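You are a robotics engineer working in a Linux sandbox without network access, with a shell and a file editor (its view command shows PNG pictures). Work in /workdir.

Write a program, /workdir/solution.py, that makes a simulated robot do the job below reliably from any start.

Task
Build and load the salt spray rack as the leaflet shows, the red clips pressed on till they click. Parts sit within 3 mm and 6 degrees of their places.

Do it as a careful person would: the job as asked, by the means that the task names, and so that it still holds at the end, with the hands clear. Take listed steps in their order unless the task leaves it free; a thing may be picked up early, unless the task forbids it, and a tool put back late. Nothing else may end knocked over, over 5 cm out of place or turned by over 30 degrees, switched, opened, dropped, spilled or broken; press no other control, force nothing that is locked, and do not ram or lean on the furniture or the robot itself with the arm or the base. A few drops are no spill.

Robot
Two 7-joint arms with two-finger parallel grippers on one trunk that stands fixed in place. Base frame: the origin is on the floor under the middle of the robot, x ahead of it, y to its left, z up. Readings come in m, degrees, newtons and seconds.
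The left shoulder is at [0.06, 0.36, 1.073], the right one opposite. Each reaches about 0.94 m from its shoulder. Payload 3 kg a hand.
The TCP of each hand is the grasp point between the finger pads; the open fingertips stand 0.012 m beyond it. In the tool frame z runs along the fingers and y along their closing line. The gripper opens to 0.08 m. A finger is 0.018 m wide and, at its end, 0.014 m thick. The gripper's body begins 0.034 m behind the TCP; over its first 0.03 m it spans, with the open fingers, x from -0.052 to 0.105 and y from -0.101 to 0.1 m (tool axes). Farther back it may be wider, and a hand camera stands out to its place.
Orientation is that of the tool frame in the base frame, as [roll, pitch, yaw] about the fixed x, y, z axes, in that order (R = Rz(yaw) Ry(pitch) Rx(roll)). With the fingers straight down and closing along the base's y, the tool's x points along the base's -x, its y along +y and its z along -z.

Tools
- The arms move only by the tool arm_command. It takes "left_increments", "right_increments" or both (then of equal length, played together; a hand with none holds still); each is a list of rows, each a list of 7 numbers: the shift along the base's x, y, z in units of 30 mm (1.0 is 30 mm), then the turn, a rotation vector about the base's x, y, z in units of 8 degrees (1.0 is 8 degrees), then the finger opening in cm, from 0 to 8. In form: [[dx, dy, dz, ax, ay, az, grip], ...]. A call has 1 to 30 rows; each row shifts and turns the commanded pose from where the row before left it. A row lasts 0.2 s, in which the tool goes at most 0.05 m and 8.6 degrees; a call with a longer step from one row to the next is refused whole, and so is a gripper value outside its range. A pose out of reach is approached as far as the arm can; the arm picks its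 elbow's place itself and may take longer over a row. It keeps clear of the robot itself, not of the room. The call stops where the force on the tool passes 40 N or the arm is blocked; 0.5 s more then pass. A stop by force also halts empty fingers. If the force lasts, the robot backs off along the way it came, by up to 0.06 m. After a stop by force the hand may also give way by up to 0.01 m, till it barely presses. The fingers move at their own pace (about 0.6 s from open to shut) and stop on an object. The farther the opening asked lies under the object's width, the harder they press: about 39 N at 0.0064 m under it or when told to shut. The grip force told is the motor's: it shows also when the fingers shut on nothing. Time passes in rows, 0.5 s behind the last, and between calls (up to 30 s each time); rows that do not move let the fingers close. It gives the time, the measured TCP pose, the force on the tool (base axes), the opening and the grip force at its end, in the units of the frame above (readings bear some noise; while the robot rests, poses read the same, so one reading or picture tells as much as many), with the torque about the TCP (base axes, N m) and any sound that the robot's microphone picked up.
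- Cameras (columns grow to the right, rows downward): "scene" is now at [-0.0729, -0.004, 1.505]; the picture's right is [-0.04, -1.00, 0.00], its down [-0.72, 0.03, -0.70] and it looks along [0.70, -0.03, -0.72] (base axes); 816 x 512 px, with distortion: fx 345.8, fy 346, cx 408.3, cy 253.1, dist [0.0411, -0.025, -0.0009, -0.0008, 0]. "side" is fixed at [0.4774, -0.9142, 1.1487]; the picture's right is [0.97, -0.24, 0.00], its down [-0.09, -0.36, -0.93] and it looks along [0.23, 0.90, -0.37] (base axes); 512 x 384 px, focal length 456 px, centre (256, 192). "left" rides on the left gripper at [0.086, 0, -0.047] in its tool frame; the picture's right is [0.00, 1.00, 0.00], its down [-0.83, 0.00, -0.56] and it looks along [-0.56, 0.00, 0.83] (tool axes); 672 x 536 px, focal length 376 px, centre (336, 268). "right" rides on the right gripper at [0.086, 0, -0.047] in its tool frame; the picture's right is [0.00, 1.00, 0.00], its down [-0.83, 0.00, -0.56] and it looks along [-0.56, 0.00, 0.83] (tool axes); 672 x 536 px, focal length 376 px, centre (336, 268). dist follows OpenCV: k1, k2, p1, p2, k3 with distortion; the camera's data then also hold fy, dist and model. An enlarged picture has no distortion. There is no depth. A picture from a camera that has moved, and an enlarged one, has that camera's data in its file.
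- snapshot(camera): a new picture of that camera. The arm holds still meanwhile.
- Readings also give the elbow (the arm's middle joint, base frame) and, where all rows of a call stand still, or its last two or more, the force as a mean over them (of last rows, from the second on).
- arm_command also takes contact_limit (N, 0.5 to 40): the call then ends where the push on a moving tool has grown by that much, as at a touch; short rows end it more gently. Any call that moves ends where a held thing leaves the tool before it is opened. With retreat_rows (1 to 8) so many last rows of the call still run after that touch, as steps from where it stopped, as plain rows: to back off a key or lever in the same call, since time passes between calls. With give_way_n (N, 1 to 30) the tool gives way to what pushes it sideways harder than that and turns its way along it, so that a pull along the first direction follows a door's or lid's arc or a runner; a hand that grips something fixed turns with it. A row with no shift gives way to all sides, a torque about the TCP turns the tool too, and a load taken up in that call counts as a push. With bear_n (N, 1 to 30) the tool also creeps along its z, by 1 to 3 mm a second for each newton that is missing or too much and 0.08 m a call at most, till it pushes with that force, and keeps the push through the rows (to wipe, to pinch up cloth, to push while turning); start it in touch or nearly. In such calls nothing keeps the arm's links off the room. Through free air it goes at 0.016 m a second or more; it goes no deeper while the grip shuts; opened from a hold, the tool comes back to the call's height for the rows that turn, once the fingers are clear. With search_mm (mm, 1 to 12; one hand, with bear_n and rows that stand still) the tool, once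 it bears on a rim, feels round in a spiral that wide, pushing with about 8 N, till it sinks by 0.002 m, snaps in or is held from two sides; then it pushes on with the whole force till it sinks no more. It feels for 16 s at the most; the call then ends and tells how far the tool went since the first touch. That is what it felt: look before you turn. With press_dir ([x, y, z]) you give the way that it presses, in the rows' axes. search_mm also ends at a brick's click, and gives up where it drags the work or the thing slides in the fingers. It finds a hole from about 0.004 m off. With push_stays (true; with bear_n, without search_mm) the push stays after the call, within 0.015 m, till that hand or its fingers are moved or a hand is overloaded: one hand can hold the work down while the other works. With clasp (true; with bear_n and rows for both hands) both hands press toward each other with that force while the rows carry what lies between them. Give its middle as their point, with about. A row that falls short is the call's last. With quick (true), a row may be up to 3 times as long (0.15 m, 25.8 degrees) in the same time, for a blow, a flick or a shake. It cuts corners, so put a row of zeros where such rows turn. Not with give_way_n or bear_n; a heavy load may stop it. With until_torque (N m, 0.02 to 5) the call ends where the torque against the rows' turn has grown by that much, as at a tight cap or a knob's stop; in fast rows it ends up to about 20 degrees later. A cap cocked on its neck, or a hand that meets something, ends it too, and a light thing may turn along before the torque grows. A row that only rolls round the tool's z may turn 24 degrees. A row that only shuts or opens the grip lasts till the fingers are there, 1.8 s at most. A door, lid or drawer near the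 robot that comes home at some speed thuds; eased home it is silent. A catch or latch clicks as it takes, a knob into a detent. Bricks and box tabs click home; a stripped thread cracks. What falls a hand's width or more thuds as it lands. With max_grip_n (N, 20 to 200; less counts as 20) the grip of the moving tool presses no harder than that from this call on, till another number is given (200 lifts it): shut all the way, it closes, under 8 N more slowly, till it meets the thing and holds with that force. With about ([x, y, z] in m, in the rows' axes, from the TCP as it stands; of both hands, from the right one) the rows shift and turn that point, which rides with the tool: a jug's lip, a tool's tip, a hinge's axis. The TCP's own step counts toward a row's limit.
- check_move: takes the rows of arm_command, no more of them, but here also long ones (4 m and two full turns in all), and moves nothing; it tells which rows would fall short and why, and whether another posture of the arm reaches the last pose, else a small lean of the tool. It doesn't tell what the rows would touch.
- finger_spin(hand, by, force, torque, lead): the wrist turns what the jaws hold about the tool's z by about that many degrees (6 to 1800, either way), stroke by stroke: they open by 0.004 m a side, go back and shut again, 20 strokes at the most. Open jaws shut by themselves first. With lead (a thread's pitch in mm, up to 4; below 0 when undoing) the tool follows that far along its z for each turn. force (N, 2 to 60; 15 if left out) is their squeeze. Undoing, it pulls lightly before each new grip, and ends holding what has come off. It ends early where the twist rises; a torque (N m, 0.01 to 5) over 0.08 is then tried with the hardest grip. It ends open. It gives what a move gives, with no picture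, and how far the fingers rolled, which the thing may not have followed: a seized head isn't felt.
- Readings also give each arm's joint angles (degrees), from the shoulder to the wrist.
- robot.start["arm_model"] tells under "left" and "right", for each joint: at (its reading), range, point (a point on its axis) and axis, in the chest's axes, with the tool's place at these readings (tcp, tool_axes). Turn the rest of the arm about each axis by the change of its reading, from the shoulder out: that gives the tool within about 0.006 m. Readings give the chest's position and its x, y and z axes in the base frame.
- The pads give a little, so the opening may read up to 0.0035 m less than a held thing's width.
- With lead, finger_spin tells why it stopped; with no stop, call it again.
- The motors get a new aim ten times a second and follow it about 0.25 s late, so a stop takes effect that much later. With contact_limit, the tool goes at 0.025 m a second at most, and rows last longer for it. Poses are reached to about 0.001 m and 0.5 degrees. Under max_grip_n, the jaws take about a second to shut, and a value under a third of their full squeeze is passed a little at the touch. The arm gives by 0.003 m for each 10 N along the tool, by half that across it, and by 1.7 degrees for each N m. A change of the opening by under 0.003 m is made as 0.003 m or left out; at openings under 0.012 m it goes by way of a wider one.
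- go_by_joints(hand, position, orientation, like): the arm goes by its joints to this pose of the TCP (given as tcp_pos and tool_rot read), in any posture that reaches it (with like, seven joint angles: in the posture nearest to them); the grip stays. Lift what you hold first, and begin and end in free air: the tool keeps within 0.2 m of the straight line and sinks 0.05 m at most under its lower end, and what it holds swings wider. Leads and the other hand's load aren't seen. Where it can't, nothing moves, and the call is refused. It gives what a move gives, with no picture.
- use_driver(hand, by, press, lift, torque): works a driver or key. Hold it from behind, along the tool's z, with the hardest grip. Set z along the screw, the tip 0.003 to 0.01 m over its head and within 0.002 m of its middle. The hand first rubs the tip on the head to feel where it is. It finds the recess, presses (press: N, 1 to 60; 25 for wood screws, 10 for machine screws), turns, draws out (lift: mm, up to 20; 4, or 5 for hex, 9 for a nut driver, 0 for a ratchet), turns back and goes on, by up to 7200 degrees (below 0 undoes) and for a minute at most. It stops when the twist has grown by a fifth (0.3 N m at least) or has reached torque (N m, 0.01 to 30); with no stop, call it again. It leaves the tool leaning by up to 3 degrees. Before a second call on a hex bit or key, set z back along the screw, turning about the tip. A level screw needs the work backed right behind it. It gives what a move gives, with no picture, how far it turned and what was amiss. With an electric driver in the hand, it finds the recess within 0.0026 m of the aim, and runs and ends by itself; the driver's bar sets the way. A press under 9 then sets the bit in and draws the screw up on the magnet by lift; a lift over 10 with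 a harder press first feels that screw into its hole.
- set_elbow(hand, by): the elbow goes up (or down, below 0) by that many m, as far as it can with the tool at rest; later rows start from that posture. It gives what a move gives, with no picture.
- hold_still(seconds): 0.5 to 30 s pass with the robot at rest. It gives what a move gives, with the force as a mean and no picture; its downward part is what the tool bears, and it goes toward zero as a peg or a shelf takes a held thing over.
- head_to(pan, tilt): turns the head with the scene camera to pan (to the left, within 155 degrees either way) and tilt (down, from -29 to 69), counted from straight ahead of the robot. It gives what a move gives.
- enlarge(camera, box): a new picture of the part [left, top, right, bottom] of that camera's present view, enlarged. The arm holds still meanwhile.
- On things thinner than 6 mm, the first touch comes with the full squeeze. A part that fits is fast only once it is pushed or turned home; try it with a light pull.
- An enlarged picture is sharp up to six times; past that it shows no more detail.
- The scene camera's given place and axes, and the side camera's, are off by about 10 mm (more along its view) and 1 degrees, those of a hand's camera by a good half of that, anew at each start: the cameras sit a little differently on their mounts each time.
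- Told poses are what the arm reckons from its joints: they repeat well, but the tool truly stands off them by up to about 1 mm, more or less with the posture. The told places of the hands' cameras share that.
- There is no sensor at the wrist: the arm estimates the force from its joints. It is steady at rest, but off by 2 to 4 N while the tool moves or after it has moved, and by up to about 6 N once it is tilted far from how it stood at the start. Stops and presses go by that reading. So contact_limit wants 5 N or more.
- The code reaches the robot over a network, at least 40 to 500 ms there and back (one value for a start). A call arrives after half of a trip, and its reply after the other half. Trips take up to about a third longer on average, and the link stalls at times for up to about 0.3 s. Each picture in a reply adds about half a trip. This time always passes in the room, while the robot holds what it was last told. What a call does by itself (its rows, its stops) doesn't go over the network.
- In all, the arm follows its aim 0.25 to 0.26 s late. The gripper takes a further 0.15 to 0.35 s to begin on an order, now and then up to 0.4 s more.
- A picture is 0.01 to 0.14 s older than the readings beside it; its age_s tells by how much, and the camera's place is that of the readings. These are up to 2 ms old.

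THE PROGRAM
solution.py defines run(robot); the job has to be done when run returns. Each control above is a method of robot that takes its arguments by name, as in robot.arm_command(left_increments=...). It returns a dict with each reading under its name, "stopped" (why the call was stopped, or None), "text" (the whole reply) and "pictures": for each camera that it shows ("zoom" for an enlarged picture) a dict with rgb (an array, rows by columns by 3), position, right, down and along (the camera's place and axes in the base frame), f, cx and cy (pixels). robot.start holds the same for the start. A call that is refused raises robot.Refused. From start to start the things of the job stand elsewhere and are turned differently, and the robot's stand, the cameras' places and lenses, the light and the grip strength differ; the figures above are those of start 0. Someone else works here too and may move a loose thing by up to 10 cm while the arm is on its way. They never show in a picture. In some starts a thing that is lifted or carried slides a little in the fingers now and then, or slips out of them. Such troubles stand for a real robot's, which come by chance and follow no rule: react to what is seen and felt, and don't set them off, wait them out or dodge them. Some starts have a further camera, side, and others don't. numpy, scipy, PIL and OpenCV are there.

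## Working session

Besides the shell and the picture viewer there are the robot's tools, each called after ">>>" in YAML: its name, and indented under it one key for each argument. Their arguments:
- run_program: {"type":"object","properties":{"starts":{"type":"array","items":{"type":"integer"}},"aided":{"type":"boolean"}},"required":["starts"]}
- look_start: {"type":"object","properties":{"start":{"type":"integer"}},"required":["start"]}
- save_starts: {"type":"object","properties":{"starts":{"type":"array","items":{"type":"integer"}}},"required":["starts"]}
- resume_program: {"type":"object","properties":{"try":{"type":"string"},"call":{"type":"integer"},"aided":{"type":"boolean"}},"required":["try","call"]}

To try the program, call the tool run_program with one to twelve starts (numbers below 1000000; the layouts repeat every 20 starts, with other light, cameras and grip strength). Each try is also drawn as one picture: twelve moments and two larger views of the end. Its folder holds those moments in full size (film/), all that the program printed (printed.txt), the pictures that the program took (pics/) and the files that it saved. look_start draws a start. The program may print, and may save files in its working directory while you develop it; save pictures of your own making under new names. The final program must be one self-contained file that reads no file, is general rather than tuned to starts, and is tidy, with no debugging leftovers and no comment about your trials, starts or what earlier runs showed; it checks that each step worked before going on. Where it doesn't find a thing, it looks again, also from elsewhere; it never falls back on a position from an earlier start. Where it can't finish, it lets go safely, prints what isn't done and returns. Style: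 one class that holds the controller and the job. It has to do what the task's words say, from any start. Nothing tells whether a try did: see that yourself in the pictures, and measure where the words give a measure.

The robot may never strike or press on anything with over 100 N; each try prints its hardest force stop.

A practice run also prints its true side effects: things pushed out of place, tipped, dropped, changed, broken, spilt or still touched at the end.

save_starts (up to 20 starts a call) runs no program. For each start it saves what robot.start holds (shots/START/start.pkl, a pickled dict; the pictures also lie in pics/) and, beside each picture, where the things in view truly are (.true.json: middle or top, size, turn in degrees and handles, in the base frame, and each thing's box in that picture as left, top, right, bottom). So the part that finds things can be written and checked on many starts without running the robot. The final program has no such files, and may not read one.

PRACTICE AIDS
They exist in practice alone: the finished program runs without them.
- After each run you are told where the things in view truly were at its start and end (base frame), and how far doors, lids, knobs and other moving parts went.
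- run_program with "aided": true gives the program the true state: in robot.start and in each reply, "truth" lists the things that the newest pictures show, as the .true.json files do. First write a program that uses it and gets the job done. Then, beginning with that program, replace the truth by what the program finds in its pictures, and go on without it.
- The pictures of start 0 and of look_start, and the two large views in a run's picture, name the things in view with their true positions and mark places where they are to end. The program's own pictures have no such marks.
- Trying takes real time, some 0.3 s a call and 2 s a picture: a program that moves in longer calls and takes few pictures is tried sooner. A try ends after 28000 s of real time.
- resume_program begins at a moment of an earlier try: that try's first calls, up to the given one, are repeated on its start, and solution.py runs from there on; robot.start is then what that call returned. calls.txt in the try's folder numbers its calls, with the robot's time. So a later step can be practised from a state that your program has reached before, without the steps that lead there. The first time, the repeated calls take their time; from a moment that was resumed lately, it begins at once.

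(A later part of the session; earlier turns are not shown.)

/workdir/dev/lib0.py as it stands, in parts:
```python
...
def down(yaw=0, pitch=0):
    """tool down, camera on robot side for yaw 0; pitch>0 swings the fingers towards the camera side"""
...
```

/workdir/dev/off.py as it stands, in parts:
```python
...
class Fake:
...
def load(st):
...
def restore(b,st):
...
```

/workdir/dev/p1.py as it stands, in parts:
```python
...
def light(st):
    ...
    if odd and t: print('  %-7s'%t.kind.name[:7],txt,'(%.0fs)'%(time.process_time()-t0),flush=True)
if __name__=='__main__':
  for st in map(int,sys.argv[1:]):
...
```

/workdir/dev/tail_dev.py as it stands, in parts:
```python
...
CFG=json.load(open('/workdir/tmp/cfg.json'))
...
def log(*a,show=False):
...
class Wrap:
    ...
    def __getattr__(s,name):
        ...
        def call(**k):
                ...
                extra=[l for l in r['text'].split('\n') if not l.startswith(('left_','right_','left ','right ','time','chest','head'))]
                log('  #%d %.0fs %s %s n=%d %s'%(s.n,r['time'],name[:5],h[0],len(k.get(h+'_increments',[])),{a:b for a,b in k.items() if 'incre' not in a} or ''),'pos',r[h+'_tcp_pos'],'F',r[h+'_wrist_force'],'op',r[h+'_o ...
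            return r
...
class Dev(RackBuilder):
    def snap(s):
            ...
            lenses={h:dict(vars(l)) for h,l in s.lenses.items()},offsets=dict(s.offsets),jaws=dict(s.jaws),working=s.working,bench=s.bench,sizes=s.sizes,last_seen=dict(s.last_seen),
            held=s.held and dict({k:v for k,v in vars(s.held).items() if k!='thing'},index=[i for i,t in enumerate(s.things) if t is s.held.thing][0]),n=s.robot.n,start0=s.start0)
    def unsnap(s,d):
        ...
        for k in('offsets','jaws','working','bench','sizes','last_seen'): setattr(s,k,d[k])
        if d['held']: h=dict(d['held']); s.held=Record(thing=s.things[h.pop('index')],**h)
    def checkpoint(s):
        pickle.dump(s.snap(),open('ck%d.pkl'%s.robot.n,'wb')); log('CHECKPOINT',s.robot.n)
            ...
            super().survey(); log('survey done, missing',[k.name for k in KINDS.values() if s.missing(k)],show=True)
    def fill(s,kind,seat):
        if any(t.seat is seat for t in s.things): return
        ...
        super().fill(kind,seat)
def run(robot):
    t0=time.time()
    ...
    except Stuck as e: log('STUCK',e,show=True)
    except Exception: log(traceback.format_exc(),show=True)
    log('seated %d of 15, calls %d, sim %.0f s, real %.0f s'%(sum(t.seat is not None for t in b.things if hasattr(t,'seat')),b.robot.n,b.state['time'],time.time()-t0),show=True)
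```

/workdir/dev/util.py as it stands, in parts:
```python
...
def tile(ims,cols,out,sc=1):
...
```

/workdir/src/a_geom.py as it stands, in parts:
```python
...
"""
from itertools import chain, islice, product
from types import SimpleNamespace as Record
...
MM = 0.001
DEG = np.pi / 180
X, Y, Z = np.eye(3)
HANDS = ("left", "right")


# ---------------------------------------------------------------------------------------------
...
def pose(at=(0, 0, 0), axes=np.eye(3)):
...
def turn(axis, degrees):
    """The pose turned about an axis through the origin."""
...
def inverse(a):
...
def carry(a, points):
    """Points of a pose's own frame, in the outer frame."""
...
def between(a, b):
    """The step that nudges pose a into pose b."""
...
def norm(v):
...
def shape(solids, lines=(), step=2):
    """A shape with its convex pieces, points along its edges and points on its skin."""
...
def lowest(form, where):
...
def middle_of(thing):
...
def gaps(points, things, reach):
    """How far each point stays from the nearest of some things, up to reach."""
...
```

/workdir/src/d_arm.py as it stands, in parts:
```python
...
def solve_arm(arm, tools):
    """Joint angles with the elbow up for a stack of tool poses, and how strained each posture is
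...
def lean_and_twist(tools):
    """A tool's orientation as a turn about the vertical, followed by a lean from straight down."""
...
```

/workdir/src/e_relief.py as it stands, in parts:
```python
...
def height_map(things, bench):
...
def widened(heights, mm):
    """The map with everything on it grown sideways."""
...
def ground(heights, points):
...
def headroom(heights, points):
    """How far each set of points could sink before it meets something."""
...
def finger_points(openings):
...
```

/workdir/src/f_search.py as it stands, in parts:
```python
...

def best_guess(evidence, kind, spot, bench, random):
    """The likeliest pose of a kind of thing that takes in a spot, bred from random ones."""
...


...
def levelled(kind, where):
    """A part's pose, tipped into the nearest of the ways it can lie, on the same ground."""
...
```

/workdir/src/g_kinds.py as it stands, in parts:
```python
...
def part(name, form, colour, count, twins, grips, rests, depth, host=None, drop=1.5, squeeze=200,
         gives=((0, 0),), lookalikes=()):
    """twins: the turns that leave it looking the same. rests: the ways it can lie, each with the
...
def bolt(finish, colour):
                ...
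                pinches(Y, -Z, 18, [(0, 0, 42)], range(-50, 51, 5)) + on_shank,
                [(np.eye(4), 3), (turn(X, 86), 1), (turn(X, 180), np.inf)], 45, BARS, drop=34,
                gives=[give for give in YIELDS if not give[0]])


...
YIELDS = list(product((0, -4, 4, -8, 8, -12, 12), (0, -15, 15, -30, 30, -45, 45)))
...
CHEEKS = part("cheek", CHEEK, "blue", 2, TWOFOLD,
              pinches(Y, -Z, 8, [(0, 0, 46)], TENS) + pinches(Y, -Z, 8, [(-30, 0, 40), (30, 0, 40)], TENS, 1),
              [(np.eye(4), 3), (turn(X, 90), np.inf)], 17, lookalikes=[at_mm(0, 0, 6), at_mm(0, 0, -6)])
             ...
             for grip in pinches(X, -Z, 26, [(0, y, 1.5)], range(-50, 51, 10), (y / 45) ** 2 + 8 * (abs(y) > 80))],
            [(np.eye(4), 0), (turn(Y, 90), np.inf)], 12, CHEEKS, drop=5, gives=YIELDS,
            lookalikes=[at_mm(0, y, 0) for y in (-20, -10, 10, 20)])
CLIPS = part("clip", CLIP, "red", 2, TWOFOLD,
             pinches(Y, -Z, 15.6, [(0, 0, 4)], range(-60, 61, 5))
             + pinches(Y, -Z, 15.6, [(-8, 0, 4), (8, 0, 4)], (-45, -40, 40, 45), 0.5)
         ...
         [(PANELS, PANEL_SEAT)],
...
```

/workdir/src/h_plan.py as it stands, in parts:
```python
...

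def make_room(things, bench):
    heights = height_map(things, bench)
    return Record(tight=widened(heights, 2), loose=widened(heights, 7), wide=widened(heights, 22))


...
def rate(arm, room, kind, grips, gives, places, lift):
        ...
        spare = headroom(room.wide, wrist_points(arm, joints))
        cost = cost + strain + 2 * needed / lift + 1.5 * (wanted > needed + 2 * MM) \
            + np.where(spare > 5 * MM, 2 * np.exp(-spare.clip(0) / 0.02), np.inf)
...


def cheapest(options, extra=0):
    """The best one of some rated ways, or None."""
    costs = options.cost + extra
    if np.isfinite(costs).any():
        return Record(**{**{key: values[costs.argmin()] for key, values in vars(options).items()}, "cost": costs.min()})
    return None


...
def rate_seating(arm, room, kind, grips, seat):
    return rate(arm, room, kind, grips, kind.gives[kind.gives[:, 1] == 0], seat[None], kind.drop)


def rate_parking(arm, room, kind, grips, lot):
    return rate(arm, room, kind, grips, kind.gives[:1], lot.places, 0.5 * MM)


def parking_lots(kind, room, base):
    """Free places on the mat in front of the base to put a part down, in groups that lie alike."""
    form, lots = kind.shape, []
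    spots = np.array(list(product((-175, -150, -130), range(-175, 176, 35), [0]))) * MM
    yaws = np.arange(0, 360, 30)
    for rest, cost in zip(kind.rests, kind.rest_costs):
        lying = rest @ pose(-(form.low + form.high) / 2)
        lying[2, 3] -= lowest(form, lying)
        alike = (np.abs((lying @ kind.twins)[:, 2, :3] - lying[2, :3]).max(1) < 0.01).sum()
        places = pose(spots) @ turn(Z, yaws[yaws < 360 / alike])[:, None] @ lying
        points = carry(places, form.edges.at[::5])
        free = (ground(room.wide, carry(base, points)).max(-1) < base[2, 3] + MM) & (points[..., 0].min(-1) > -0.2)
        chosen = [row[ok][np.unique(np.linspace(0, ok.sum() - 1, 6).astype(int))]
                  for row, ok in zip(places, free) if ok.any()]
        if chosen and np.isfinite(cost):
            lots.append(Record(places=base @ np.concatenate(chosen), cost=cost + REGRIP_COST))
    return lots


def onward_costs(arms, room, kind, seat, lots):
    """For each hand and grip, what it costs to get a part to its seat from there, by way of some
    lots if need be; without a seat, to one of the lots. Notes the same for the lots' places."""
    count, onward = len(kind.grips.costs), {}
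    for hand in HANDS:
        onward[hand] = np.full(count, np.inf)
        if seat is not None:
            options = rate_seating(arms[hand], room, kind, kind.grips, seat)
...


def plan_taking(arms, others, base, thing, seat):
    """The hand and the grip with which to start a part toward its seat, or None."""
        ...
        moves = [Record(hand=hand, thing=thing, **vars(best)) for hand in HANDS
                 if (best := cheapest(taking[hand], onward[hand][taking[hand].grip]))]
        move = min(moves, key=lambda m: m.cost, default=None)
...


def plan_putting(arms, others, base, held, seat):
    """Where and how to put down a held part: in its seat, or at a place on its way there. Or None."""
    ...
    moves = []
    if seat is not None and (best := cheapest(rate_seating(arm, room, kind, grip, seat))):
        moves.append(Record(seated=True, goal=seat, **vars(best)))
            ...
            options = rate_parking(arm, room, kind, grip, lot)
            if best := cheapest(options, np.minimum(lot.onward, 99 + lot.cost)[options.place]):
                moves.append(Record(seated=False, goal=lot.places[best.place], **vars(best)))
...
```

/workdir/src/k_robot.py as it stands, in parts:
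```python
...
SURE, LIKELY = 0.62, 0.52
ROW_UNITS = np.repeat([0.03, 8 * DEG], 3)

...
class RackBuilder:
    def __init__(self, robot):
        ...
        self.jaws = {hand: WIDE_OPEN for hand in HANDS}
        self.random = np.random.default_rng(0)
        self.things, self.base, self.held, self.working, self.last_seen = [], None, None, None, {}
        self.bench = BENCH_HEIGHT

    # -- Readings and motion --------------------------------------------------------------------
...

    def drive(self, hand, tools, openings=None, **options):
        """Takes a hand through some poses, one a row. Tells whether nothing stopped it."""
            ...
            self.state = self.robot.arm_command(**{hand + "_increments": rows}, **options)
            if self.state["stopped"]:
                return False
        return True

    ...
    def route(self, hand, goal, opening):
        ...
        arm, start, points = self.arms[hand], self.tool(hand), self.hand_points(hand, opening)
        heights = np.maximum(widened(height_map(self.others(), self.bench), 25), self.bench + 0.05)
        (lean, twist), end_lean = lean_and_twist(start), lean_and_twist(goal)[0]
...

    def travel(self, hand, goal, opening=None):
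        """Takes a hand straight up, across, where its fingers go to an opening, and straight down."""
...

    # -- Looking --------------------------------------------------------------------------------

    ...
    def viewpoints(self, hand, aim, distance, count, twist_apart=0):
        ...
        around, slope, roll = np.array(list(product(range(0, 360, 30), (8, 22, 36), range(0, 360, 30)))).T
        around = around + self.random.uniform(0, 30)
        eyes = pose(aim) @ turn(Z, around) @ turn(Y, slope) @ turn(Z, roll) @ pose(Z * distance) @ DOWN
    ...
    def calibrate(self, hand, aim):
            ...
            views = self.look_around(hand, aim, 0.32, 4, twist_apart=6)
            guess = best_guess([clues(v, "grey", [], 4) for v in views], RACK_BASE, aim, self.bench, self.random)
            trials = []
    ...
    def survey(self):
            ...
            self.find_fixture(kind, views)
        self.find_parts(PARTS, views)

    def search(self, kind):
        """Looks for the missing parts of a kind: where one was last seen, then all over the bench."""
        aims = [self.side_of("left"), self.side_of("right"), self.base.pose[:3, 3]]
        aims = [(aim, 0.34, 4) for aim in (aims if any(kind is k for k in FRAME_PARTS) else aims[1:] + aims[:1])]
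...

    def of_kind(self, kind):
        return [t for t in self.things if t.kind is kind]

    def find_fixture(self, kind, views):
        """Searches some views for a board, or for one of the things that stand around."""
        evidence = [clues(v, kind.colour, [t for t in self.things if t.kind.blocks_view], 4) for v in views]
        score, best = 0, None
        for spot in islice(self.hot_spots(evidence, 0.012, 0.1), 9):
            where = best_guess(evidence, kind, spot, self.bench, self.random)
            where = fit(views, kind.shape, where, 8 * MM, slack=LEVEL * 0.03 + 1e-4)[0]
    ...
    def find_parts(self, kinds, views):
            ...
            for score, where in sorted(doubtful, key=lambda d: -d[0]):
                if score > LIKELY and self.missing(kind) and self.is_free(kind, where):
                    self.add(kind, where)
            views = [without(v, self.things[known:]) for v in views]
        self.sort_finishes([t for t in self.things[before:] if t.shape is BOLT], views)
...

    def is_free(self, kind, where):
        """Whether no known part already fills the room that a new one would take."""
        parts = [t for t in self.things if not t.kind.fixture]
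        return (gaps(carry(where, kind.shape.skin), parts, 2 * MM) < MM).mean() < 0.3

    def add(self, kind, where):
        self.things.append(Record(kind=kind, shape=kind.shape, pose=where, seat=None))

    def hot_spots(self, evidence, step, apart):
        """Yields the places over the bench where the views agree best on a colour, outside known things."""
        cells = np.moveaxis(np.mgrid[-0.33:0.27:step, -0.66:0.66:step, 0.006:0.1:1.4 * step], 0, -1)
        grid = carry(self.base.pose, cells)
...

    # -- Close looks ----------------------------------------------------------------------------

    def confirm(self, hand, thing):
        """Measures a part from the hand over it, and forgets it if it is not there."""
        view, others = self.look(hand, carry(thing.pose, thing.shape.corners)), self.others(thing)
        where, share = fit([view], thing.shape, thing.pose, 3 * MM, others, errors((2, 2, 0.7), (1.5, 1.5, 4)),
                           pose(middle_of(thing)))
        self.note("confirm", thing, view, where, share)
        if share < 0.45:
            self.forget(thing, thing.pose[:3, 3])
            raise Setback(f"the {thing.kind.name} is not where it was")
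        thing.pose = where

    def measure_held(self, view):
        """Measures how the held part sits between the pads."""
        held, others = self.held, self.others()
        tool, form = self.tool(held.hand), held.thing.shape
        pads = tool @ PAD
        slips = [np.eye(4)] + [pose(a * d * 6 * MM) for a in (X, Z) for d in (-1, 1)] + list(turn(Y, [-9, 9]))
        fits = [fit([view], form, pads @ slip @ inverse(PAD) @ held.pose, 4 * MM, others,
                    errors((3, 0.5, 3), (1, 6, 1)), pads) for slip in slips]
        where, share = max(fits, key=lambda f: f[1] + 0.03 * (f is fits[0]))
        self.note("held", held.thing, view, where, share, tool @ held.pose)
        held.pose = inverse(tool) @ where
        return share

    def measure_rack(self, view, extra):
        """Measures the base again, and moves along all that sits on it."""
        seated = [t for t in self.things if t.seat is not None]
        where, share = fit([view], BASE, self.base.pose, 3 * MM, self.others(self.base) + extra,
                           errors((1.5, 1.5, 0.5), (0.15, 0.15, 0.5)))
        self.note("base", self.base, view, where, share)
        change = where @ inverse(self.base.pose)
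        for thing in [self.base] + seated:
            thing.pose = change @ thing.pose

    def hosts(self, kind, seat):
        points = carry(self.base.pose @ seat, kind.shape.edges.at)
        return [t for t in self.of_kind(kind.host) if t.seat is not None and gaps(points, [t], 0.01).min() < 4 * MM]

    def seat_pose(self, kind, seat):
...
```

View /workdir/tmp/a.png

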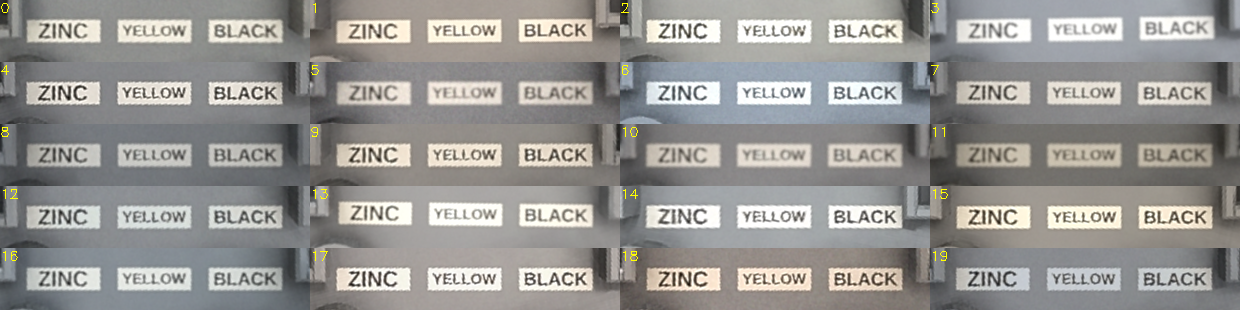

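```bash
cd /workdir/dev; cat > t22.py <<'E'
from p1 import *
def topmap(b,label=''):
    h=height_map(b.things,b.bench)-b.bench
    im=cv2.applyColorMap((np.sqrt(h.clip(0,0.1)/0.1)*255).astype(np.uint8),cv2.COLORMAP_TURBO)
    for a in b.arms.values(): cv2.circle(im,tuple(((a.points[0][:2]-MAP_CORNER)/MM).astype(int)[::-1].tolist()),800,(255,255,255),1)
    c=((b.base.pose[:2,3]-MAP_CORNER)/MM).astype(int)
    im=im[c[0]-240:c[0]+260,c[1]-600:c[1]+600][::-1,::-1].copy(); cv2.putText(im,label,(10,40),0,1.3,(255,255,255),2)
    return im
if __name__=='__main__':
    tile([topmap(light(int(st)),st) for st in sys.argv[1:]],2,'/workdir/tmp/a.png',0.7)
E
OMP_NUM_THREADS=1 python t22.py 1 14 18 13 3 8 5 11 && echo ok
```

```text
ok
```

View /workdir/tmp/a.png

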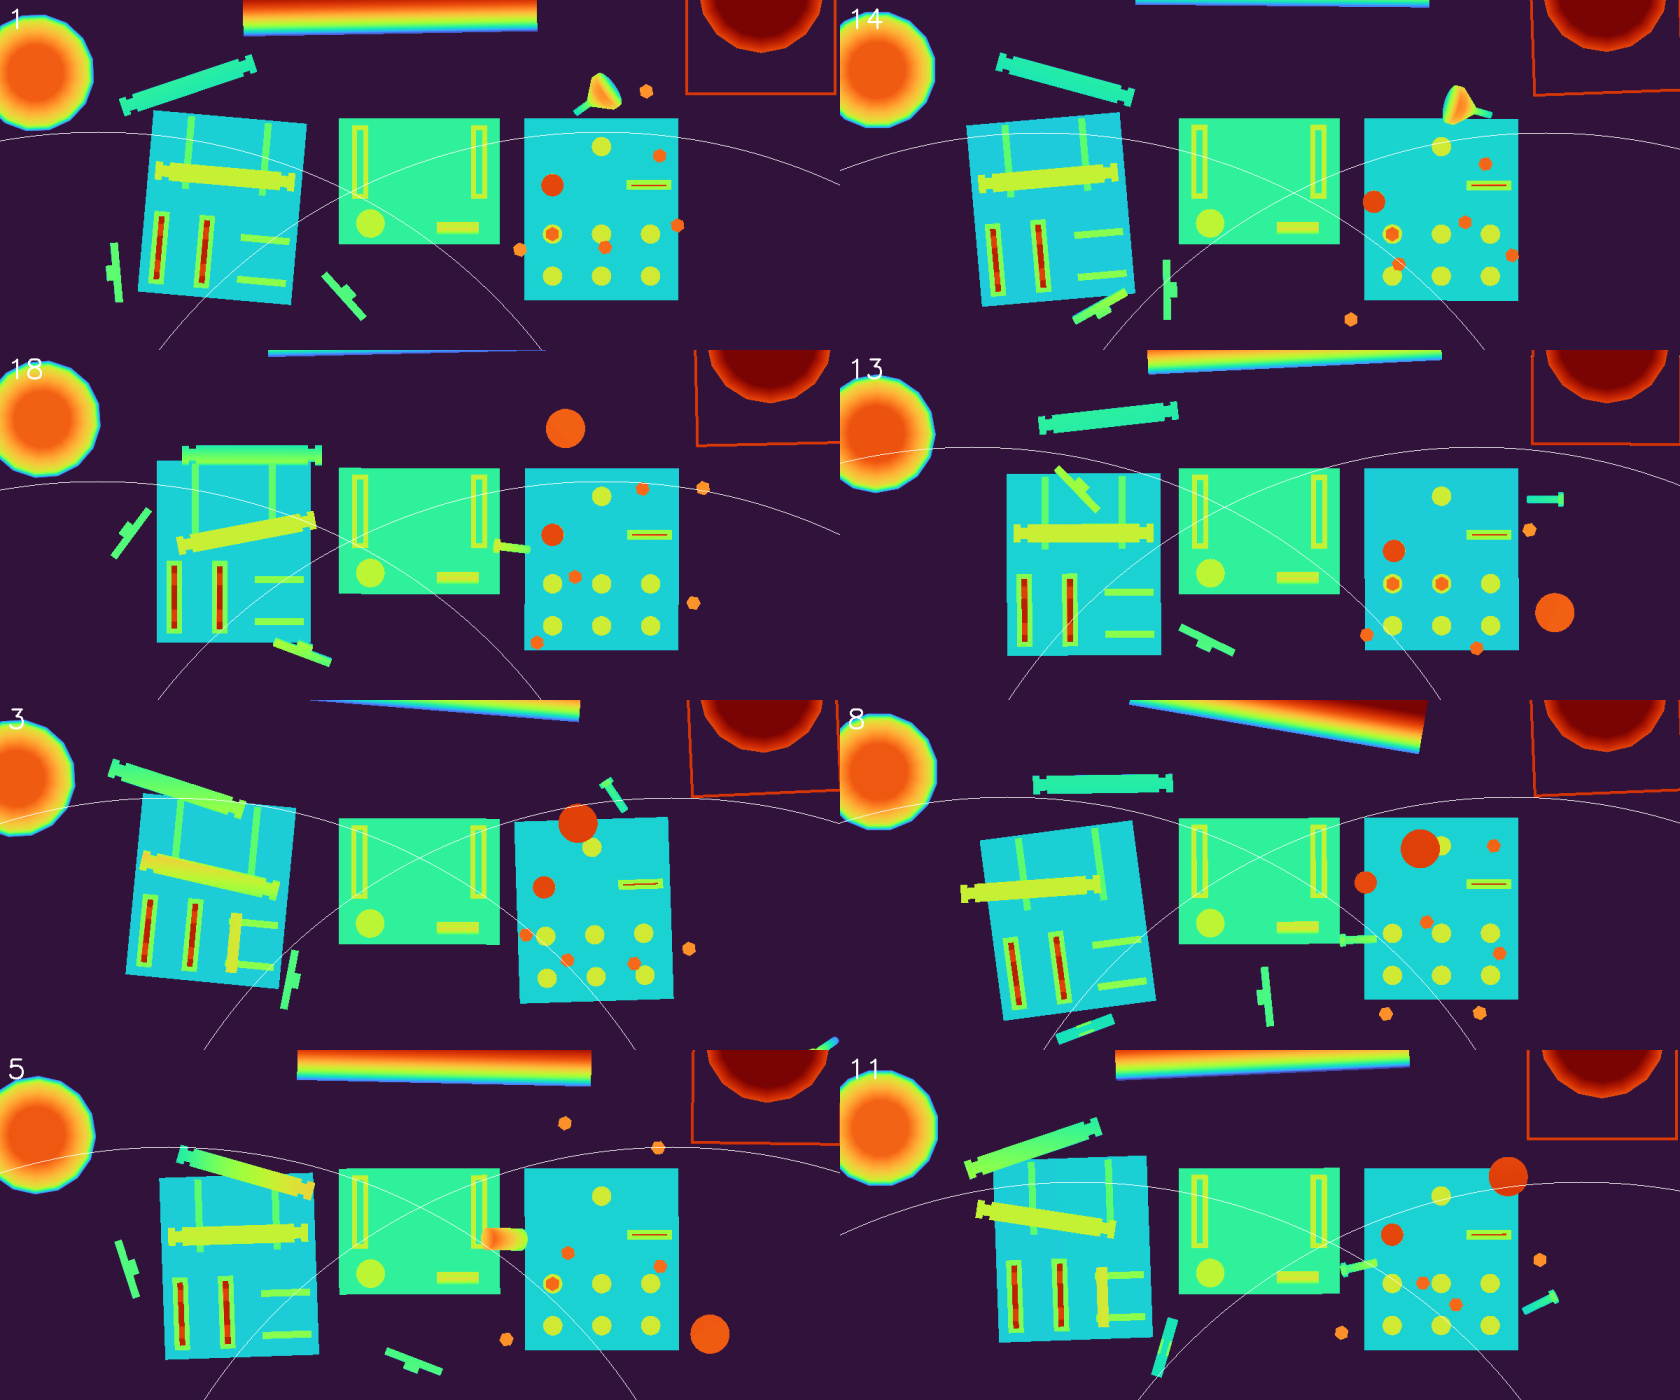

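```bash
cd /workdir; cp -r src tmp/src_v1; python - <<'E'
import re
p='src/h_plan.py'; s=open(p).read()
s=s.replace('''def make_room(things, bench):
    heights = height_map(things, bench)
    return Record(tight=widened(heights, 2), loose=widened(heights, 7), wide=widened(heights, 22))
''','''def make_room(things, bench):
    heights = height_map(things, bench)
    return Record(tight=widened(heights, 2), loose=widened(heights, 7), wide=widened(heights, 22))
''')
s=s.replace("cost = cost + strain + 2 * needed / lift + 1.5","cost = cost + strain + np.sqrt(needed / MM) + 1.5")
s=s.replace('''def cheapest(options, extra=0):
    """The best one of some rated ways, or None."""
    costs = options.cost + extra
    if np.isfinite(costs).any():
        return Record(**{**{key: values[costs.argmin()] for key, values in vars(options).items()}, "cost": costs.min()})
    return None
''','''def cheapest(options, whim, extra=0):
    """The best one of some rated ways, or None. With some whim, a nearly best one will do."""
    costs = options.cost + extra
    if not np.isfinite(costs).any():
        return None
    best = (costs + whim * RANDOM.random(len(costs))).argmin()
    return Record(**{**{key: values[best] for key, values in vars(options).items()}, "cost": costs[best]})
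''')
s=s.replace('''def rate_parking(arm, room, kind, grips, lot):
    return rate(arm, room, kind, grips, kind.gives[:1], lot.places, 0.5 * MM)
''','''def rate_parking(arm, room, kind, grips, lot):
    return rate(arm, room, kind, grips, kind.gives[:1], lot.places, lot.drop)
''')
a=s.index('def parking_lots'); b=s.index('def onward_costs')
s=s[:a]+'''def parking_lots(kind, room, base):
    """Free places on the front of the bench to put a part down, in groups that lie alike."""
    form, lots = kind.shape, []
    spots = np.array(list(product(range(-525, 526, 35), (-175, -150, -130, -90, -50), [0])))[:, (1, 0, 2)] * MM
    yaws = np.arange(0, 360, 30)
    for rest, cost in zip(kind.rests, kind.rest_costs):
        lying = rest @ pose(-(form.low + form.high) / 2)
        lying[2, 3] -= lowest(form, lying)
        alike = (np.abs((lying @ kind.twins)[:, 2, :3] - lying[2, :3]).max(1) < 0.01).sum()
        places = pose(spots) @ turn(Z, yaws[yaws < 360 / alike])[:, None] @ lying
        points = carry(places, form.edges.at[::5])
        free = (ground(room.wide, carry(base, points)).max(-1) < base[2, 3] + MM) & (points[..., 0].min(-1) > -0.2)
        middle = np.abs(spots[:, 1]) < 0.2
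        chosen = [some_of(row[ok & where], count) for row, ok in zip(places, free)
                  for where, count in ((middle, 5), (~middle, 4))]
        if sum(map(len, chosen)) and np.isfinite(cost):
            lots.append(Record(places=base @ np.concatenate(chosen), cost=cost + REGRIP_COST,
                               drop=5 * MM if lying[2, 3] < 12 * MM else 0.5 * MM))
    return lots


def some_of(items, count):
    return items[np.unique(np.linspace(0, len(items) - 1, min(count, len(items))).astype(int))]


'''+s[b:]
s=s.replace("def plan_taking(arms, others, base, thing, seat):","def plan_taking(arms, others, base, thing, seat, whim):")
s=s.replace("cheapest(taking[hand], onward","cheapest(taking[hand], whim, onward")
s=s.replace("def plan_putting(arms, others, base, held, seat):","def plan_putting(arms, others, base, held, seat, whim):")
s=s.replace("cheapest(rate_seating(arm, room, kind, grip, seat))","cheapest(rate_seating(arm, room, kind, grip, seat), whim)")
s=s.replace("cheapest(options, np.minimum(lot.onward","cheapest(options, whim, np.minimum(lot.onward")
open(p,'w').write(s)
p='src/a_geom.py'; s=open(p).read()
s=s.replace('HANDS = ("left", "right")\n','HANDS = ("left", "right")\nRANDOM = np.random.default_rng(0)\n')
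open(p,'w').write(s)
p='src/f_search.py'; s=open(p).read()
s=s.replace("def best_guess(evidence, kind, spot, bench, random):","def best_guess(evidence, kind, spot, bench):")
s=re.sub(r'(?<![.\w])random\.',r'RANDOM.',s)
s+='''

def settled(kind, where, heights):
    """A part's pose, put exactly flat on the ground under it if it nearly lies so."""
    flat = levelled(kind, where)
    points = carry(flat, kind.shape.edges.at)
    flat[2, 3] -= headroom(heights, points[points[:, 2] < points[:, 2].min() + 0.5 * MM])
    apart = norm(carry(flat, kind.shape.corners) - carry(where, kind.shape.corners)).max()
    return flat if apart < 2.5 * MM else where
'''
open(p,'w').write(s)
p='src/g_kinds.py'; s=open(p).read()
s=s.replace("[(np.eye(4), 3), (turn(X, 86), 1)","[(np.eye(4), 6), (turn(X, 86), 1)")
s=s.replace("12, CHEEKS, drop=5, gives=YIELDS,","12, CHEEKS, drop=5,\n            gives=YIELDS + [(side * roll, 0) for roll in (18, 24, 30) for side in (-1, 1)],")
open(p,'w').write(s)
p='src/k_robot.py'; s=open(p).read()
s=s.replace(", self.bench, self.random)",", self.bench)").replace("self.random.uniform","RANDOM.uniform").replace("        self.random = np.random.default_rng(0)\n","")
s=s.replace('''    def add(self, kind, where):
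''','''    def add(self, kind, where):
        if not kind.fixture:
            where = settled(kind, where, height_map([t for t in self.things if t.kind.fixture], self.bench))
''')
open(p,'w').write(s)
E
cat > dev/p1.py <<'E'
from off import *
def light(st):
    d=pickle.load(open(f'/workdir/shots/{st}/start.pkl','rb'))
    b=RackBuilder(Fake(d)); restore(b,st); b.bench=b.base.pose[2,3]
    H=height_map([t for t in b.things if t.kind.fixture],b.bench)
    for t in b.things:
        if not t.kind.fixture: t.pose=settled(t.kind,t.pose,H)
    return b
def desc(p):
    return 'c%.0f l%.0f%s%s'%(p.cost,norm(lean_and_twist(p.tool)[0])/DEG,' give%s'%p.give if p.give.any() else '',' lift%.0f'%(p.lift*1000) if p.lift>0.001 else '')
def simulate(b,limit=9,steps=STEPS):
    """plays the job's planning without a robot"""
    b.search=lambda kind:None
    for step in steps:
        for n in range(6*len(step)):
            seats=b.open_seats(step)
            if not seats: break
            t0=time.process_time()
            try: p=b.choose(seats)
            except Stuck as e:
                print('  NO PLAN',e,[np.round(t.pose[:3,3],3) for k,s in seats[:1] for t in b.loose(k)],flush=True)
                k,s=seats[0]
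                if not b.loose(k): b.add(k,np.eye(4))
                t=b.loose(k)[0]; t.pose=b.base.pose@s; t.seat=s; continue
            t=p.thing; k=t.kind
            txt='%s %s up%.1f %s'%(p.hand[0],np.round(t.pose[:2,3],2),t.pose[2,2],desc(p))
            tw=t.pose@k.twins[p.twin]
            inhand=inverse(pose(Z*p.lift)@tw@k.grips.tools[p.grip])@tw
            if p.give[0] and not p.give[1]: inhand=inverse(p.tool)@tw
            held=Record(hand=p.hand,thing=t,pose=inhand,width=k.grips.widths[p.grip])
            q=plan_putting(b.arms,b.others(t),b.base.pose,held,None if p.seat is None else b.base.pose@p.seat,0)
            if not q: print('  NO PUT',k.name,txt); break
            txt+=' -> %s %s'%('seat' if q.seated else 'park%s up%.1f'%(np.round(q.goal[:2,3],2),q.goal[2,2]),desc(q))
            t.pose=q.goal
            if q.seated: t.seat=p.seat
            if p.cost>limit+15*(k is CLIPS) or q.cost>limit+15*(k is CLIPS): print('  %-7s'%k.name[:7],txt,'(%.0fs)'%(time.process_time()-t0),flush=True)
        else: print('  LOOP',step[0][0].name)
if __name__=='__main__':
  for st in map(int,sys.argv[1:]):
    b=light(st); print('start',st); simulate(b)
E
```

```text
(no output)
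```

```bash
cd /workdir; python - <<'E'
p='src/k_robot.py'; s=open(p).read()
s=s.replace('''        self.things, self.base, self.held, self.working, self.last_seen = [], None, None, None, {}
        self.bench = BENCH_HEIGHT
''','''        self.things, self.base, self.bench = [], None, BENCH_HEIGHT
        self.held, self.working, self.sounds, self.whim = None, None, "", 0
        self.last_seen, self.mirages, self.doubts = {}, [], []
''')
s=s.replace('''    def drive(self, hand''','''    def force(self, hand):
        return np.array(self.state[hand + "_wrist_force"])

    def drive(self, hand''')
s=s.replace('''            if self.state["stopped"]:
                return False
''','''            self.sounds += str(self.state.get("heard", ""))
            if self.state["stopped"]:
                return False
''')
a=s.index('    def travel(self'); b=s.index('    # -- Looking ---')
s=s[:a]+'''    def cross(self, hand, goal, opening=None):
        """Takes a hand straight up, across, where its fingers go to an opening, and straight down."""
        before, after = self.jaws[hand], self.jaws[hand] if opening is None else opening
        route = self.route(hand, goal, after)
        up = self.line(self.tool(hand), route[0], 0.03)
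        across = [p for a, b in zip(route, route[1:]) for p in self.line(a, b, 0.04)]
        across += across[-1:] * ((6 if after != before else 0) - len(across))
        rest = across + self.line(route[-1], goal, 0.013) + [goal] * 2
        self.jaws[hand] = after
        if not self.drive(hand, up + rest, [before] * len(up) + [after] * len(rest)):
            raise Setback("the hand was stopped on its way")
        if norm(between(self.tool(hand), goal)[:3]) > 3 * MM:
            self.slide(hand, goal, 0.01)

    def travel(self, hand, goal, opening=None):
        """Takes a hand to a goal, with the other one out of the way and the elbow up."""
        if self.working != hand or abs(self.joints(hand)[2]) > 75 * DEG:
            self.withdraw(self.working or HANDS[hand == "left"])
            self.working = hand
            self.unwind(hand)
        self.cross(hand, goal, opening)

    def withdraw(self, hand):
        self.working, shoulder = hand, self.arms[hand].points[0]
        self.cross(hand, pose(shoulder + (0.36, 0.25 * shoulder[1], 0)) @ AT_EASE)

    def unwind(self, hand):
        """Brings an arm forward, high over the bench, in its easiest posture."""
        ready = pose(self.arms[hand].points[0] + (0.57, 0, -0.06)) @ AT_EASE
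        with suppress(self.robot.Refused):
            self.state = self.robot.go_by_joints(
                hand=hand, position=ready[:3, 3].tolist(),
                orientation=Rotation.from_matrix(ready[:3, :3]).as_euler("xyz", degrees=True).tolist(),
                like=(solve_arm(self.arms[hand], ready[None])[0][0] / DEG).tolist())

'''+s[b:]
s=s.replace("ROW_UNITS = ","AT_EASE = turn(Z, -60) @ DOWN\nARM_STIFFNESS = 1500\nROW_UNITS = ")
s=s.replace('''        self.find_parts(PARTS, views)
''','''        self.find_parts(PARTS, views)
        for kind in PARTS:
            if self.missing(kind):
                self.search(kind)
''')
s=s.replace('''    def of_kind(self, kind):
        return [t for t in self.things if t.kind is kind]
''','''    def of_kind(self, kind):
        return [t for t in self.things if t.kind is kind]

    def loose(self, kind=None):
        return [t for t in self.others() if t.seat is None and not t.kind.fixture and (kind is None or t.kind is kind)]

    def seated(self):
        return [t for t in self.things if t.seat is not None]
''')
s=s.replace('''                if score > LIKELY and self.missing(kind) and self.is_free(kind, where):
                    self.add(kind, where)
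''','''                if score > LIKELY and self.missing(kind) and self.is_free(kind, where, self.mirages):
                    self.add(kind, where)
''')
s=s.replace('''    def is_free(self, kind, where):
        """Whether no known part already fills the room that a new one would take."""
        parts = [t for t in self.things if not t.kind.fixture]
''','''    def is_free(self, kind, where, mirages=()):
        """Whether no known part already fills the room that a new one would take."""
        parts = [t for t in [*self.things, *mirages] if not t.kind.fixture]
''')
s=s.replace("0.006:0.1:1.4 * step","0.006:0.112:1.4 * step")
a=s.index('    # -- Close looks')
s=s[:a]+'''    # -- Close looks ----------------------------------------------------------------------------

    def confirm(self, hand, thing):
        """Measures a part from the hand over it, and forgets it if it is not there."""
        view, others = self.look(hand, carry(thing.pose, thing.shape.corners)), self.others(thing)
        where, share = fit([view], thing.shape, thing.pose, 3 * MM, others, errors((2, 2, 0.3), (1, 1, 4)),
                           pose(middle_of(thing)))
        self.note("confirm", thing, view, where, share)
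        if share < 0.58:
            self.mirages.append(thing)
            self.forget(thing, thing.pose[:3, 3])
            raise Setback(f"the {thing.kind.name} is not where it was")
        thing.pose = where

    def has_lost_hold(self):
        return self.opening(self.held.hand) < self.held.width - 5 * MM

    def measure_held(self, view, *alternatives):
        """Measures how the held part sits between the pads. Tells whether it has slid there."""
        held, others = self.held, self.others()
        if self.has_lost_hold():
            raise Setback(f"the {held.thing.kind.name} slipped out")
        tool, form = self.tool(held.hand), held.thing.shape
        pads, before = tool @ PAD, held.pose
        where, share = max((fit([view], form, tool @ p, 3 * MM, others, errors((0.2, 0.2, 0.2), (1, 2, 1)), pads)
                            for p in (before, *alternatives)), key=lambda f: f[1])
        if share < 0.75:
            slips = [pose(a * d * 6 * MM) for a in (X, Z) for d in (-1, 1)] + list(turn(Y, [0, -10, 10, -25, 25]))
            fits = [fit([view], form, pads @ slip @ inverse(PAD) @ before, 5 * MM, others,
                        errors((2, 0.3, 2), (1, 6, 1)), pads) for slip in slips]
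            where, share = max([(where, share + 0.1), *fits], key=lambda f: f[1])
        self.note("held", held.thing, view, where, share, tool @ before)
        held.pose = inverse(tool) @ where
        return norm(carry(held.pose, form.corners) - carry(before, form.corners)).max() > 4 * MM

    def measure_rack(self, views, extra=()):
        """Measures the base again, and moves along all that sits on it."""
        where, share = fit(views, BASE, self.base.pose, 3 * MM, [*self.others(self.base), *extra],
                           errors((1.5, 1.5, 0.5), (0.15, 0.15, 0.5)))
        self.note("base", self.base, views[0], where, share)
        change = where @ inverse(self.base.pose)
        for thing in [self.base] + self.seated():
            thing.pose = change @ thing.pose

    def hosts(self, kind, seat):
        points = carry(self.base.pose @ seat, kind.shape.edges.at)
        return [t for t in self.seated() if t.kind is kind.host and gaps(points, [t], 0.01).min() < 4 * MM]

    def seat_pose(self, kind, seat):
        """Where a seat truly is: it goes along with the parts that it is in."""
        if seat is None:
            return None
        where, shifts = self.base.pose @ seat, []
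        for host in self.hosts(kind, seat):
            meant = self.base.pose @ host.seat
            mouth = carry(inverse(meant) @ where, kind.depth * Z).clip(host.shape.low, host.shape.high)
            shifts.append((carry(host.pose, mouth) - carry(meant, mouth)) * (1, 1, 0))
        return pose(np.mean(shifts, 0)) @ where if shifts else where

    def measure_seat(self, view, seat):
        """Measures the rack under the held part."""
        kind = self.held.thing.kind
        held = Record(shape=kind.shape, pose=self.tool(self.held.hand) @ self.held.pose)
        self.measure_rack([view], [held])
        for host in self.hosts(kind, seat):
            where, share = fit([view], host.shape, host.pose, 2 * MM, self.others(host) + [held],
                               errors((0.5, 0.5, 0.2), (0.3, 0.3, 0.3)))
            self.note("host", host, view, where, share)
            host.pose = where

    def verify(self, thing, seat, views):
        """Measures a part at its seat. If it is not in place, it counts as loose or as lost."""
        meant, form = self.base.pose @ seat, thing.shape
        thing.pose, share = fit(views, form, meant, 4 * MM, self.others(thing), errors((0.7, 0.7, 3), (3, 3, 8)))
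        self.note("sits", thing, views[0], thing.pose, share, meant)
        apart = norm(middle_of(thing) - carry(meant, (form.low + form.high) / 2))
        in_place = share > 0.5 and apart < 2.3 * MM and norm(between(meant, thing.pose)[3:]) < 4 * DEG
        thing.seat = seat if in_place else None
        if share <= 0.5:
            self.forget(thing, thing.pose[:3, 3])

    def note(self, *args):
        pass

    # -- Moving parts ---------------------------------------------------------------------------

    def rise_over(self, thing, tool, opening):
        """How far a hand at a part has to rise for its fingers to be well over it."""
        top = carry(thing.pose, thing.shape.corners)[:, 2].max()
        return max(0.03, top + 0.015 - carry(tool, finger_points(opening))[:, 2].min())

    def take(self, move):
        """Grips a part as planned and lifts it."""
        hand, thing, kind = move.hand, move.thing, move.thing.kind
        grip, rise = inverse(thing.pose) @ move.tool, self.rise_over(thing, move.tool, move.opening)
        self.travel(hand, raised(move.tool, rise), move.opening)
        self.confirm(hand, thing)
        goal = thing.pose @ grip
        self.drive(hand, self.line(self.tool(hand), raised(goal, rise - 8 * MM), 0.01)
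                   + self.line(raised(goal, rise - 8 * MM), goal, 4 * MM) + [goal], contact_limit=7)
        if norm(between(self.tool(hand), goal)[:3]) > 2.5 * MM:
            self.forget(thing, thing.pose[:3, 3])
            raise Setback(f"the fingers met something beside the {kind.name}")
        self.set_jaws(hand, 0, max_grip_n=kind.squeeze)
        width, start = kind.grips.widths[move.grip], self.tool(hand)
        if not width - 4.5 * MM < self.opening(hand) < width + 3.5 * MM:
            self.set_jaws(hand, move.opening)
            self.forget(thing, thing.pose[:3, 3])
            raise Setback(f"the fingers did not close well on the {kind.name}")
        as_it_lay, pinch = inverse(start) @ thing.pose, kind.twins[move.twin] @ kind.grips.tools[move.grip]
        self.held = Record(hand=hand, thing=thing, seat=move.seat, width=width, pose=squared(as_it_lay, pinch),
                           origin=Record(tool=start, opening=move.opening))
        clear = raised(start, 0.05)
        if not self.drive(hand, self.line(start, raised(start, 0.02), 5 * MM)
                          + self.line(raised(start, 0.02), clear, 0.015) + [clear] * 2):
            raise Setback(f"the {kind.name} did not come up")
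        self.measure_held(self.look(hand), *[as_it_lay] * bool(move.give[0]))

    def put(self):
        """Puts the held part into its seat, or else down on its way there."""
        held = self.held
        move = plan_putting(self.arms, self.others(), self.base.pose, held,
                            self.seat_pose(held.thing.kind, held.seat), self.whim)
        self.note("put", move)
        if move is None:
            self.put_back()
            raise Setback(f"the {held.thing.kind.name} could go nowhere in that grip")
        (self.insert if move.seated else self.park)(move)

    def put_back(self):
        """Puts the held part down where it was taken."""
        hand, origin = self.held.hand, self.held.origin
        self.travel(hand, raised(origin.tool, 0.03))
        self.slide(hand, origin.tool, 2.5 * MM, contact_limit=6)
        self.let_go(origin.opening)

    def let_go(self, opening, axis=Z):
        """Opens the fingers and draws them off the part."""
        hand, thing = self.held.hand, self.held.thing
        thing.pose, self.held = self.tool(hand) @ self.held.pose, None
        self.set_jaws(hand, opening)
        self.slide(hand, raised(self.tool(hand), self.rise_over(thing, self.tool(hand), opening), axis), 0.012)

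    def park(self, move):
        """Puts the held part down on the bench."""
        held, hand = self.held, self.held.hand
        where = move.tool @ held.pose
        self.travel(hand, raised(move.tool, 0.02))
        if self.measure_held(self.look(hand)):
            raise Setback(f"the {held.thing.kind.name} slid in the fingers")
        goal = where @ inverse(held.pose)
        self.slide(hand, goal, 2.5 * MM, contact_limit=6)
        if self.tool(hand)[2, 3] > goal[2, 3] + 6 * MM or self.has_lost_hold():
            raise Setback(f"the {held.thing.kind.name} did not get down to the bench")
        self.let_go(move.opening)
        held.thing.pose = move.goal

    def insert(self, move):
        """Puts the held part into its seat, and checks it there."""
        held, hand, thing, kind = self.held, self.held.hand, self.held.thing, self.held.thing.kind
        relation, axis = inverse(move.goal) @ move.tool @ held.pose, move.goal[:3, 2]
        rise, leeway = kind.depth - move.lift + 0.012, (4.5 if kind is CLIPS else 2.5) * MM
        self.travel(hand, raised(move.tool, rise, axis))
        view = self.look(hand)
        if self.measure_held(view):
            raise Setback(f"the {kind.name} slid in the fingers")
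        self.measure_seat(view, held.seat)
        goal = self.seat_pose(kind, held.seat) @ relation @ inverse(held.pose)
        self.slide(hand, raised(goal, rise - 8 * MM, axis), 2 * MM)
        self.sounds, unloaded = "", self.force(hand)
        self.slide(hand, goal, 2.5 * MM, contact_limit=10)
        self.note("inserted", between(goal, self.tool(hand))[:3] @ axis, between(self.tool(hand), goal))
        if between(goal, self.tool(hand))[:3] @ axis > leeway and not self.has_lost_hold():
            self.drive(hand, [self.tool(hand)] * 2, bear_n=9, search_mm=4, press_dir=(-axis).tolist())
            self.note("inserted", between(goal, self.tool(hand))[:3] @ axis, between(self.tool(hand), goal))
        if between(goal, self.tool(hand))[:3] @ axis > leeway and not self.clicked() or self.has_lost_hold():
            self.slide(hand, raised(goal, rise + 0.01, axis), 5 * MM)
            raise Setback(f"the {kind.name} did not go in")
        if kind is CLIPS:
            self.press(hand)
        self.relax(hand, axis, unloaded)
        self.let_go(move.opening, axis)
        if kind is CLIPS and not self.clicked():
            self.press_with_tips(hand, thing)
        view = self.look(hand)
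        self.measure_rack([view])
        if kind is CLIPS and self.clicked():
            thing.seat, thing.pose = held.seat, self.base.pose @ held.seat
        else:
            self.verify(thing, held.seat, [view])
            if kind is CLIPS and thing.seat is not None:
                self.doubts.append("a clip is in place, but no click was heard")

    def relax(self, hand, axis, unloaded):
        """Takes back what a hand still pushes along an axis."""
        push = (self.force(hand) - unloaded) @ axis
        if push > 4:
            self.slide(hand, raised(self.tool(hand), (push - 2) / ARM_STIFFNESS, axis), 4 * MM)

    def clicked(self):
        return "snap" in self.sounds or "click" in self.sounds

    def press(self, hand):
        """Presses straight down, harder each time, till there is a click."""
        for step, limit in ((2 * MM, dict(contact_limit=30)), (2 * MM, {}), (6 * MM, {})):
            if not self.clicked():
                self.slide(hand, raised(self.tool(hand), -0.04), step, **limit)

    def press_with_tips(self, hand, clip):
        """Presses on the middle of a clip with the shut fingers."""
        self.set_jaws(hand, 0)
        start, tips = self.tool(hand), carry(self.tool(hand), finger_points(0))
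        tip = tips[tips[:, 2] < tips[:, 2].min() + MM].mean(0)
        self.slide(hand, pose(carry(clip.pose, (CLIP.high[2] + 3 * MM) * Z) - tip) @ start, 5 * MM)
        self.press(hand)
        self.slide(hand, raised(start, 0.02), 0.01)

    def recover(self):
        """Lifts the working hand, and gives up a part that it has lost."""
        spot = self.tool(self.working)
        self.slide(self.working, raised(spot, 0.03), 0.01)
        if self.held and self.has_lost_hold():
            thing, self.held = self.held.thing, None
            self.forget(thing, spot[:3, 3])

    # -- The job --------------------------------------------------------------------------------

    def open_seats(self, step):
        return [(kind, seat) for kind, seat in step if not any(t.seat is seat for t in self.things)]

    def plan(self, thing, seat):
        """The way to take a part for a seat, or just to put it aside; or None."""
        move = plan_taking(self.arms, self.others(thing), self.base.pose, thing,
                           self.seat_pose(thing.kind, seat), self.whim)
        return move and Record(seat=seat, **vars(move))

    def is_on_base(self, thing):
        points = carry(inverse(self.base.pose) @ thing.pose, thing.shape.edges.at)
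        return (np.abs(points[:, :2]) < BASE.high[:2]).all(1).any()

    def choose(self, seats):
        """Plans the next part to take: one that lies on the base, or the handiest for some seats."""
        for kind, _ in seats:
            if self.missing(kind) and not self.loose(kind):
                self.search(kind)
        for kind in PARTS:
            if kind.name in self.last_seen:
                self.search(kind)
        for thing in filter(self.is_on_base, self.loose()):
            fitting = [seat for kind, seat in seats if kind is thing.kind]
            nearest = min(fitting, key=lambda s: norm(between(self.base.pose @ s, thing.pose)[:3]), default=None)
            if move := self.plan(thing, nearest):
                return move
        moves = []
        for kind, seat in seats:
            moves += filter(None, (self.plan(thing, seat) for thing in self.loose(kind)))
            if any(move.cost < 2 * REGRIP_COST for move in moves):
                break
        if not moves:
            raise Stuck(f"no {seats[0][0].name} can be found and taken")
        return min(moves, key=lambda move: move.cost)

    def do_step(self, step):
        """Fills the seats of one of the leaflet's steps."""
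        self.whim = 0
        for _ in range(3 * len(step) + 12):
            if not self.open_seats(step):
                return
            try:
                if not self.held:
                    move = self.choose(self.open_seats(step))
                    self.note("take", move)
                    self.take(move)
                self.put()
            except Setback as setback:
                self.note("setback", setback)
                self.whim += 1
                self.recover()
        if self.open_seats(step):
            raise Stuck(f"a {self.open_seats(step)[0][0].name} does not go into its place")

    def inspect(self):
        """Looks the loaded rack over. Tells whether all its load is still in place."""
        middle = carry(self.base.pose, 0.05 * Z)
        views = self.look_around(self.nearer_hand(middle), middle, 0.3, 3)
        self.measure_rack(views)
        for thing in self.seated():
            if not any(thing.kind is kind for kind in FRAME_PARTS):
                self.verify(thing, thing.seat, views)
        return not any(map(self.open_seats, STEPS))

    def build(self):
        self.survey()
        for _ in range(3):
            for step in STEPS:
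                self.do_step(step)
            if self.inspect():
                return
        raise Stuck("the parts do not stay in their places")

    def finish(self):
        """Puts down what is still held, and takes the hands away."""
        with suppress(Setback):
            if self.held:
                self.put_back()
        for hand in sorted(HANDS, key=lambda hand: hand != self.working):
            with suppress(Setback):
                self.withdraw(hand)
'''
open(p,'w').write(s)
p='src/a_geom.py'; s=open(p).read()
s=s.replace("from itertools","from contextlib import suppress\nfrom itertools")
open(p,'w').write(s)
p='src/h_plan.py'; s=open(p).read()
s=s.replace("kind.gives[kind.gives[:, 1] == 0], seat[None]","kind.gives[np.abs(kind.gives).max(1) < 5], seat[None]")
open(p,'w').write(s)

p='dev/tail_dev.py'; s=open(p).read()
a=s.index("    def fill(s,kind,seat):"); b=s.index("def run(robot)")
s=s[:a]+'''    def choose(s,seats):
        s.checkpoint()
        if len(s.seated())>=CFG.get('stop',99): raise Stuck('stop')
        return super().choose(seats)
    def do_step(s,step):
        if [i for i,q in enumerate(STEPS) if q is step][0] not in CFG.get('skip',[]): super().do_step(step)
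    def inspect(s):
        s.checkpoint()
        return super().inspect() or bool(CFG.get('skip'))
'''+s[b:]
s=s.replace("""    except Exception: log(traceback.format_exc(),show=True)
""","""    except Exception: log(traceback.format_exc(),show=True)
    b.finish()
    if b.doubts: log(b.doubts,show=True)
""")
s=s.replace("held=s.held and dict({k:v for k,v in vars(s.held).items() if k!='thing'},index=[i for i,t in enumerate(s.things) if t is s.held.thing][0])","held=s.held and s.held.pose")
s=s.replace("        if d['held']: h=dict(d['held']); s.held=Record(thing=s.things[h.pop('index')],**h)\n","")
s=s.replace("' '.join(extra)[:300])","r.get('heard',''),' '.join(e for e in extra if 'stop' not in e and 'heard' not in e)[:300])").replace("r['stopped'] or ''","(r['stopped'] or '')[:110]")
open(p,'w').write(s)
E
cd dev; (OMP_NUM_THREADS=1 timeout 550 python p1.py 1 18 3 > ../tmp/o1.txt 2>&1 & OMP_NUM_THREADS=1 timeout 550 python p1.py 14 13 8 > ../tmp/o2.txt 2>&1; wait); cat ../tmp/o1.txt ../tmp/o2.txt
```

```text
start 1
  NO PLAN no bar can be found and taken [array([0.927, 0.231, 0.739])]
  funnel  r [ 0.89 -0.32] up0.4 c16 l19 lift4 -> park[ 0.61 -0.54] up0.4 c10 l13 (3s)
start 18
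  yellow  r [ 0.76 -0.26] up0.2 c11 l8 -> park[ 0.62 -0.08] up0.1 c7 l16 (4s)
  NO PLAN no bar can be found and taken [array([0.895, 0.139, 0.746])]
  yellow  l [ 0.62 -0.08] up0.1 c18 l26 -> seat c12 l60 lift33 (2s)
start 3
  NO PLAN no black bolt can be found and taken [array([ 0.84 , -0.295,  0.745])]
start 14
  bar     l [0.94 0.33] up1.0 c32 l30 give[  4 -45] lift3 -> seat c1 l30 (1s)
  zinc bo r [ 0.82 -0.27] up1.0 c15 l0 -> park[ 0.66 -0.02] up1.0 c15 l0 (4s)
  NO PLAN no funnel can be found and taken [array([ 0.885, -0.281,  0.746])]
start 13
  bar     l [0.9  0.17] up1.0 c23 l40 give[-4 15] lift2 -> seat c2 l40 (1s)
  black b r [ 0.79 -0.43] up0.1 c37 l28 give[  0 -45] lift4 -> seat c11 l60 lift30 (2s)
start 8
  yellow  r [ 0.66 -0.17] up-0.1 c18 l35 lift5 -> park[ 0.55 -0.13] up0.1 c7 l19 (4s)
  yellow  r [ 0.55 -0.13] up0.1 c14 l47 lift2 -> seat c7 l40 lift29 (3s)
```

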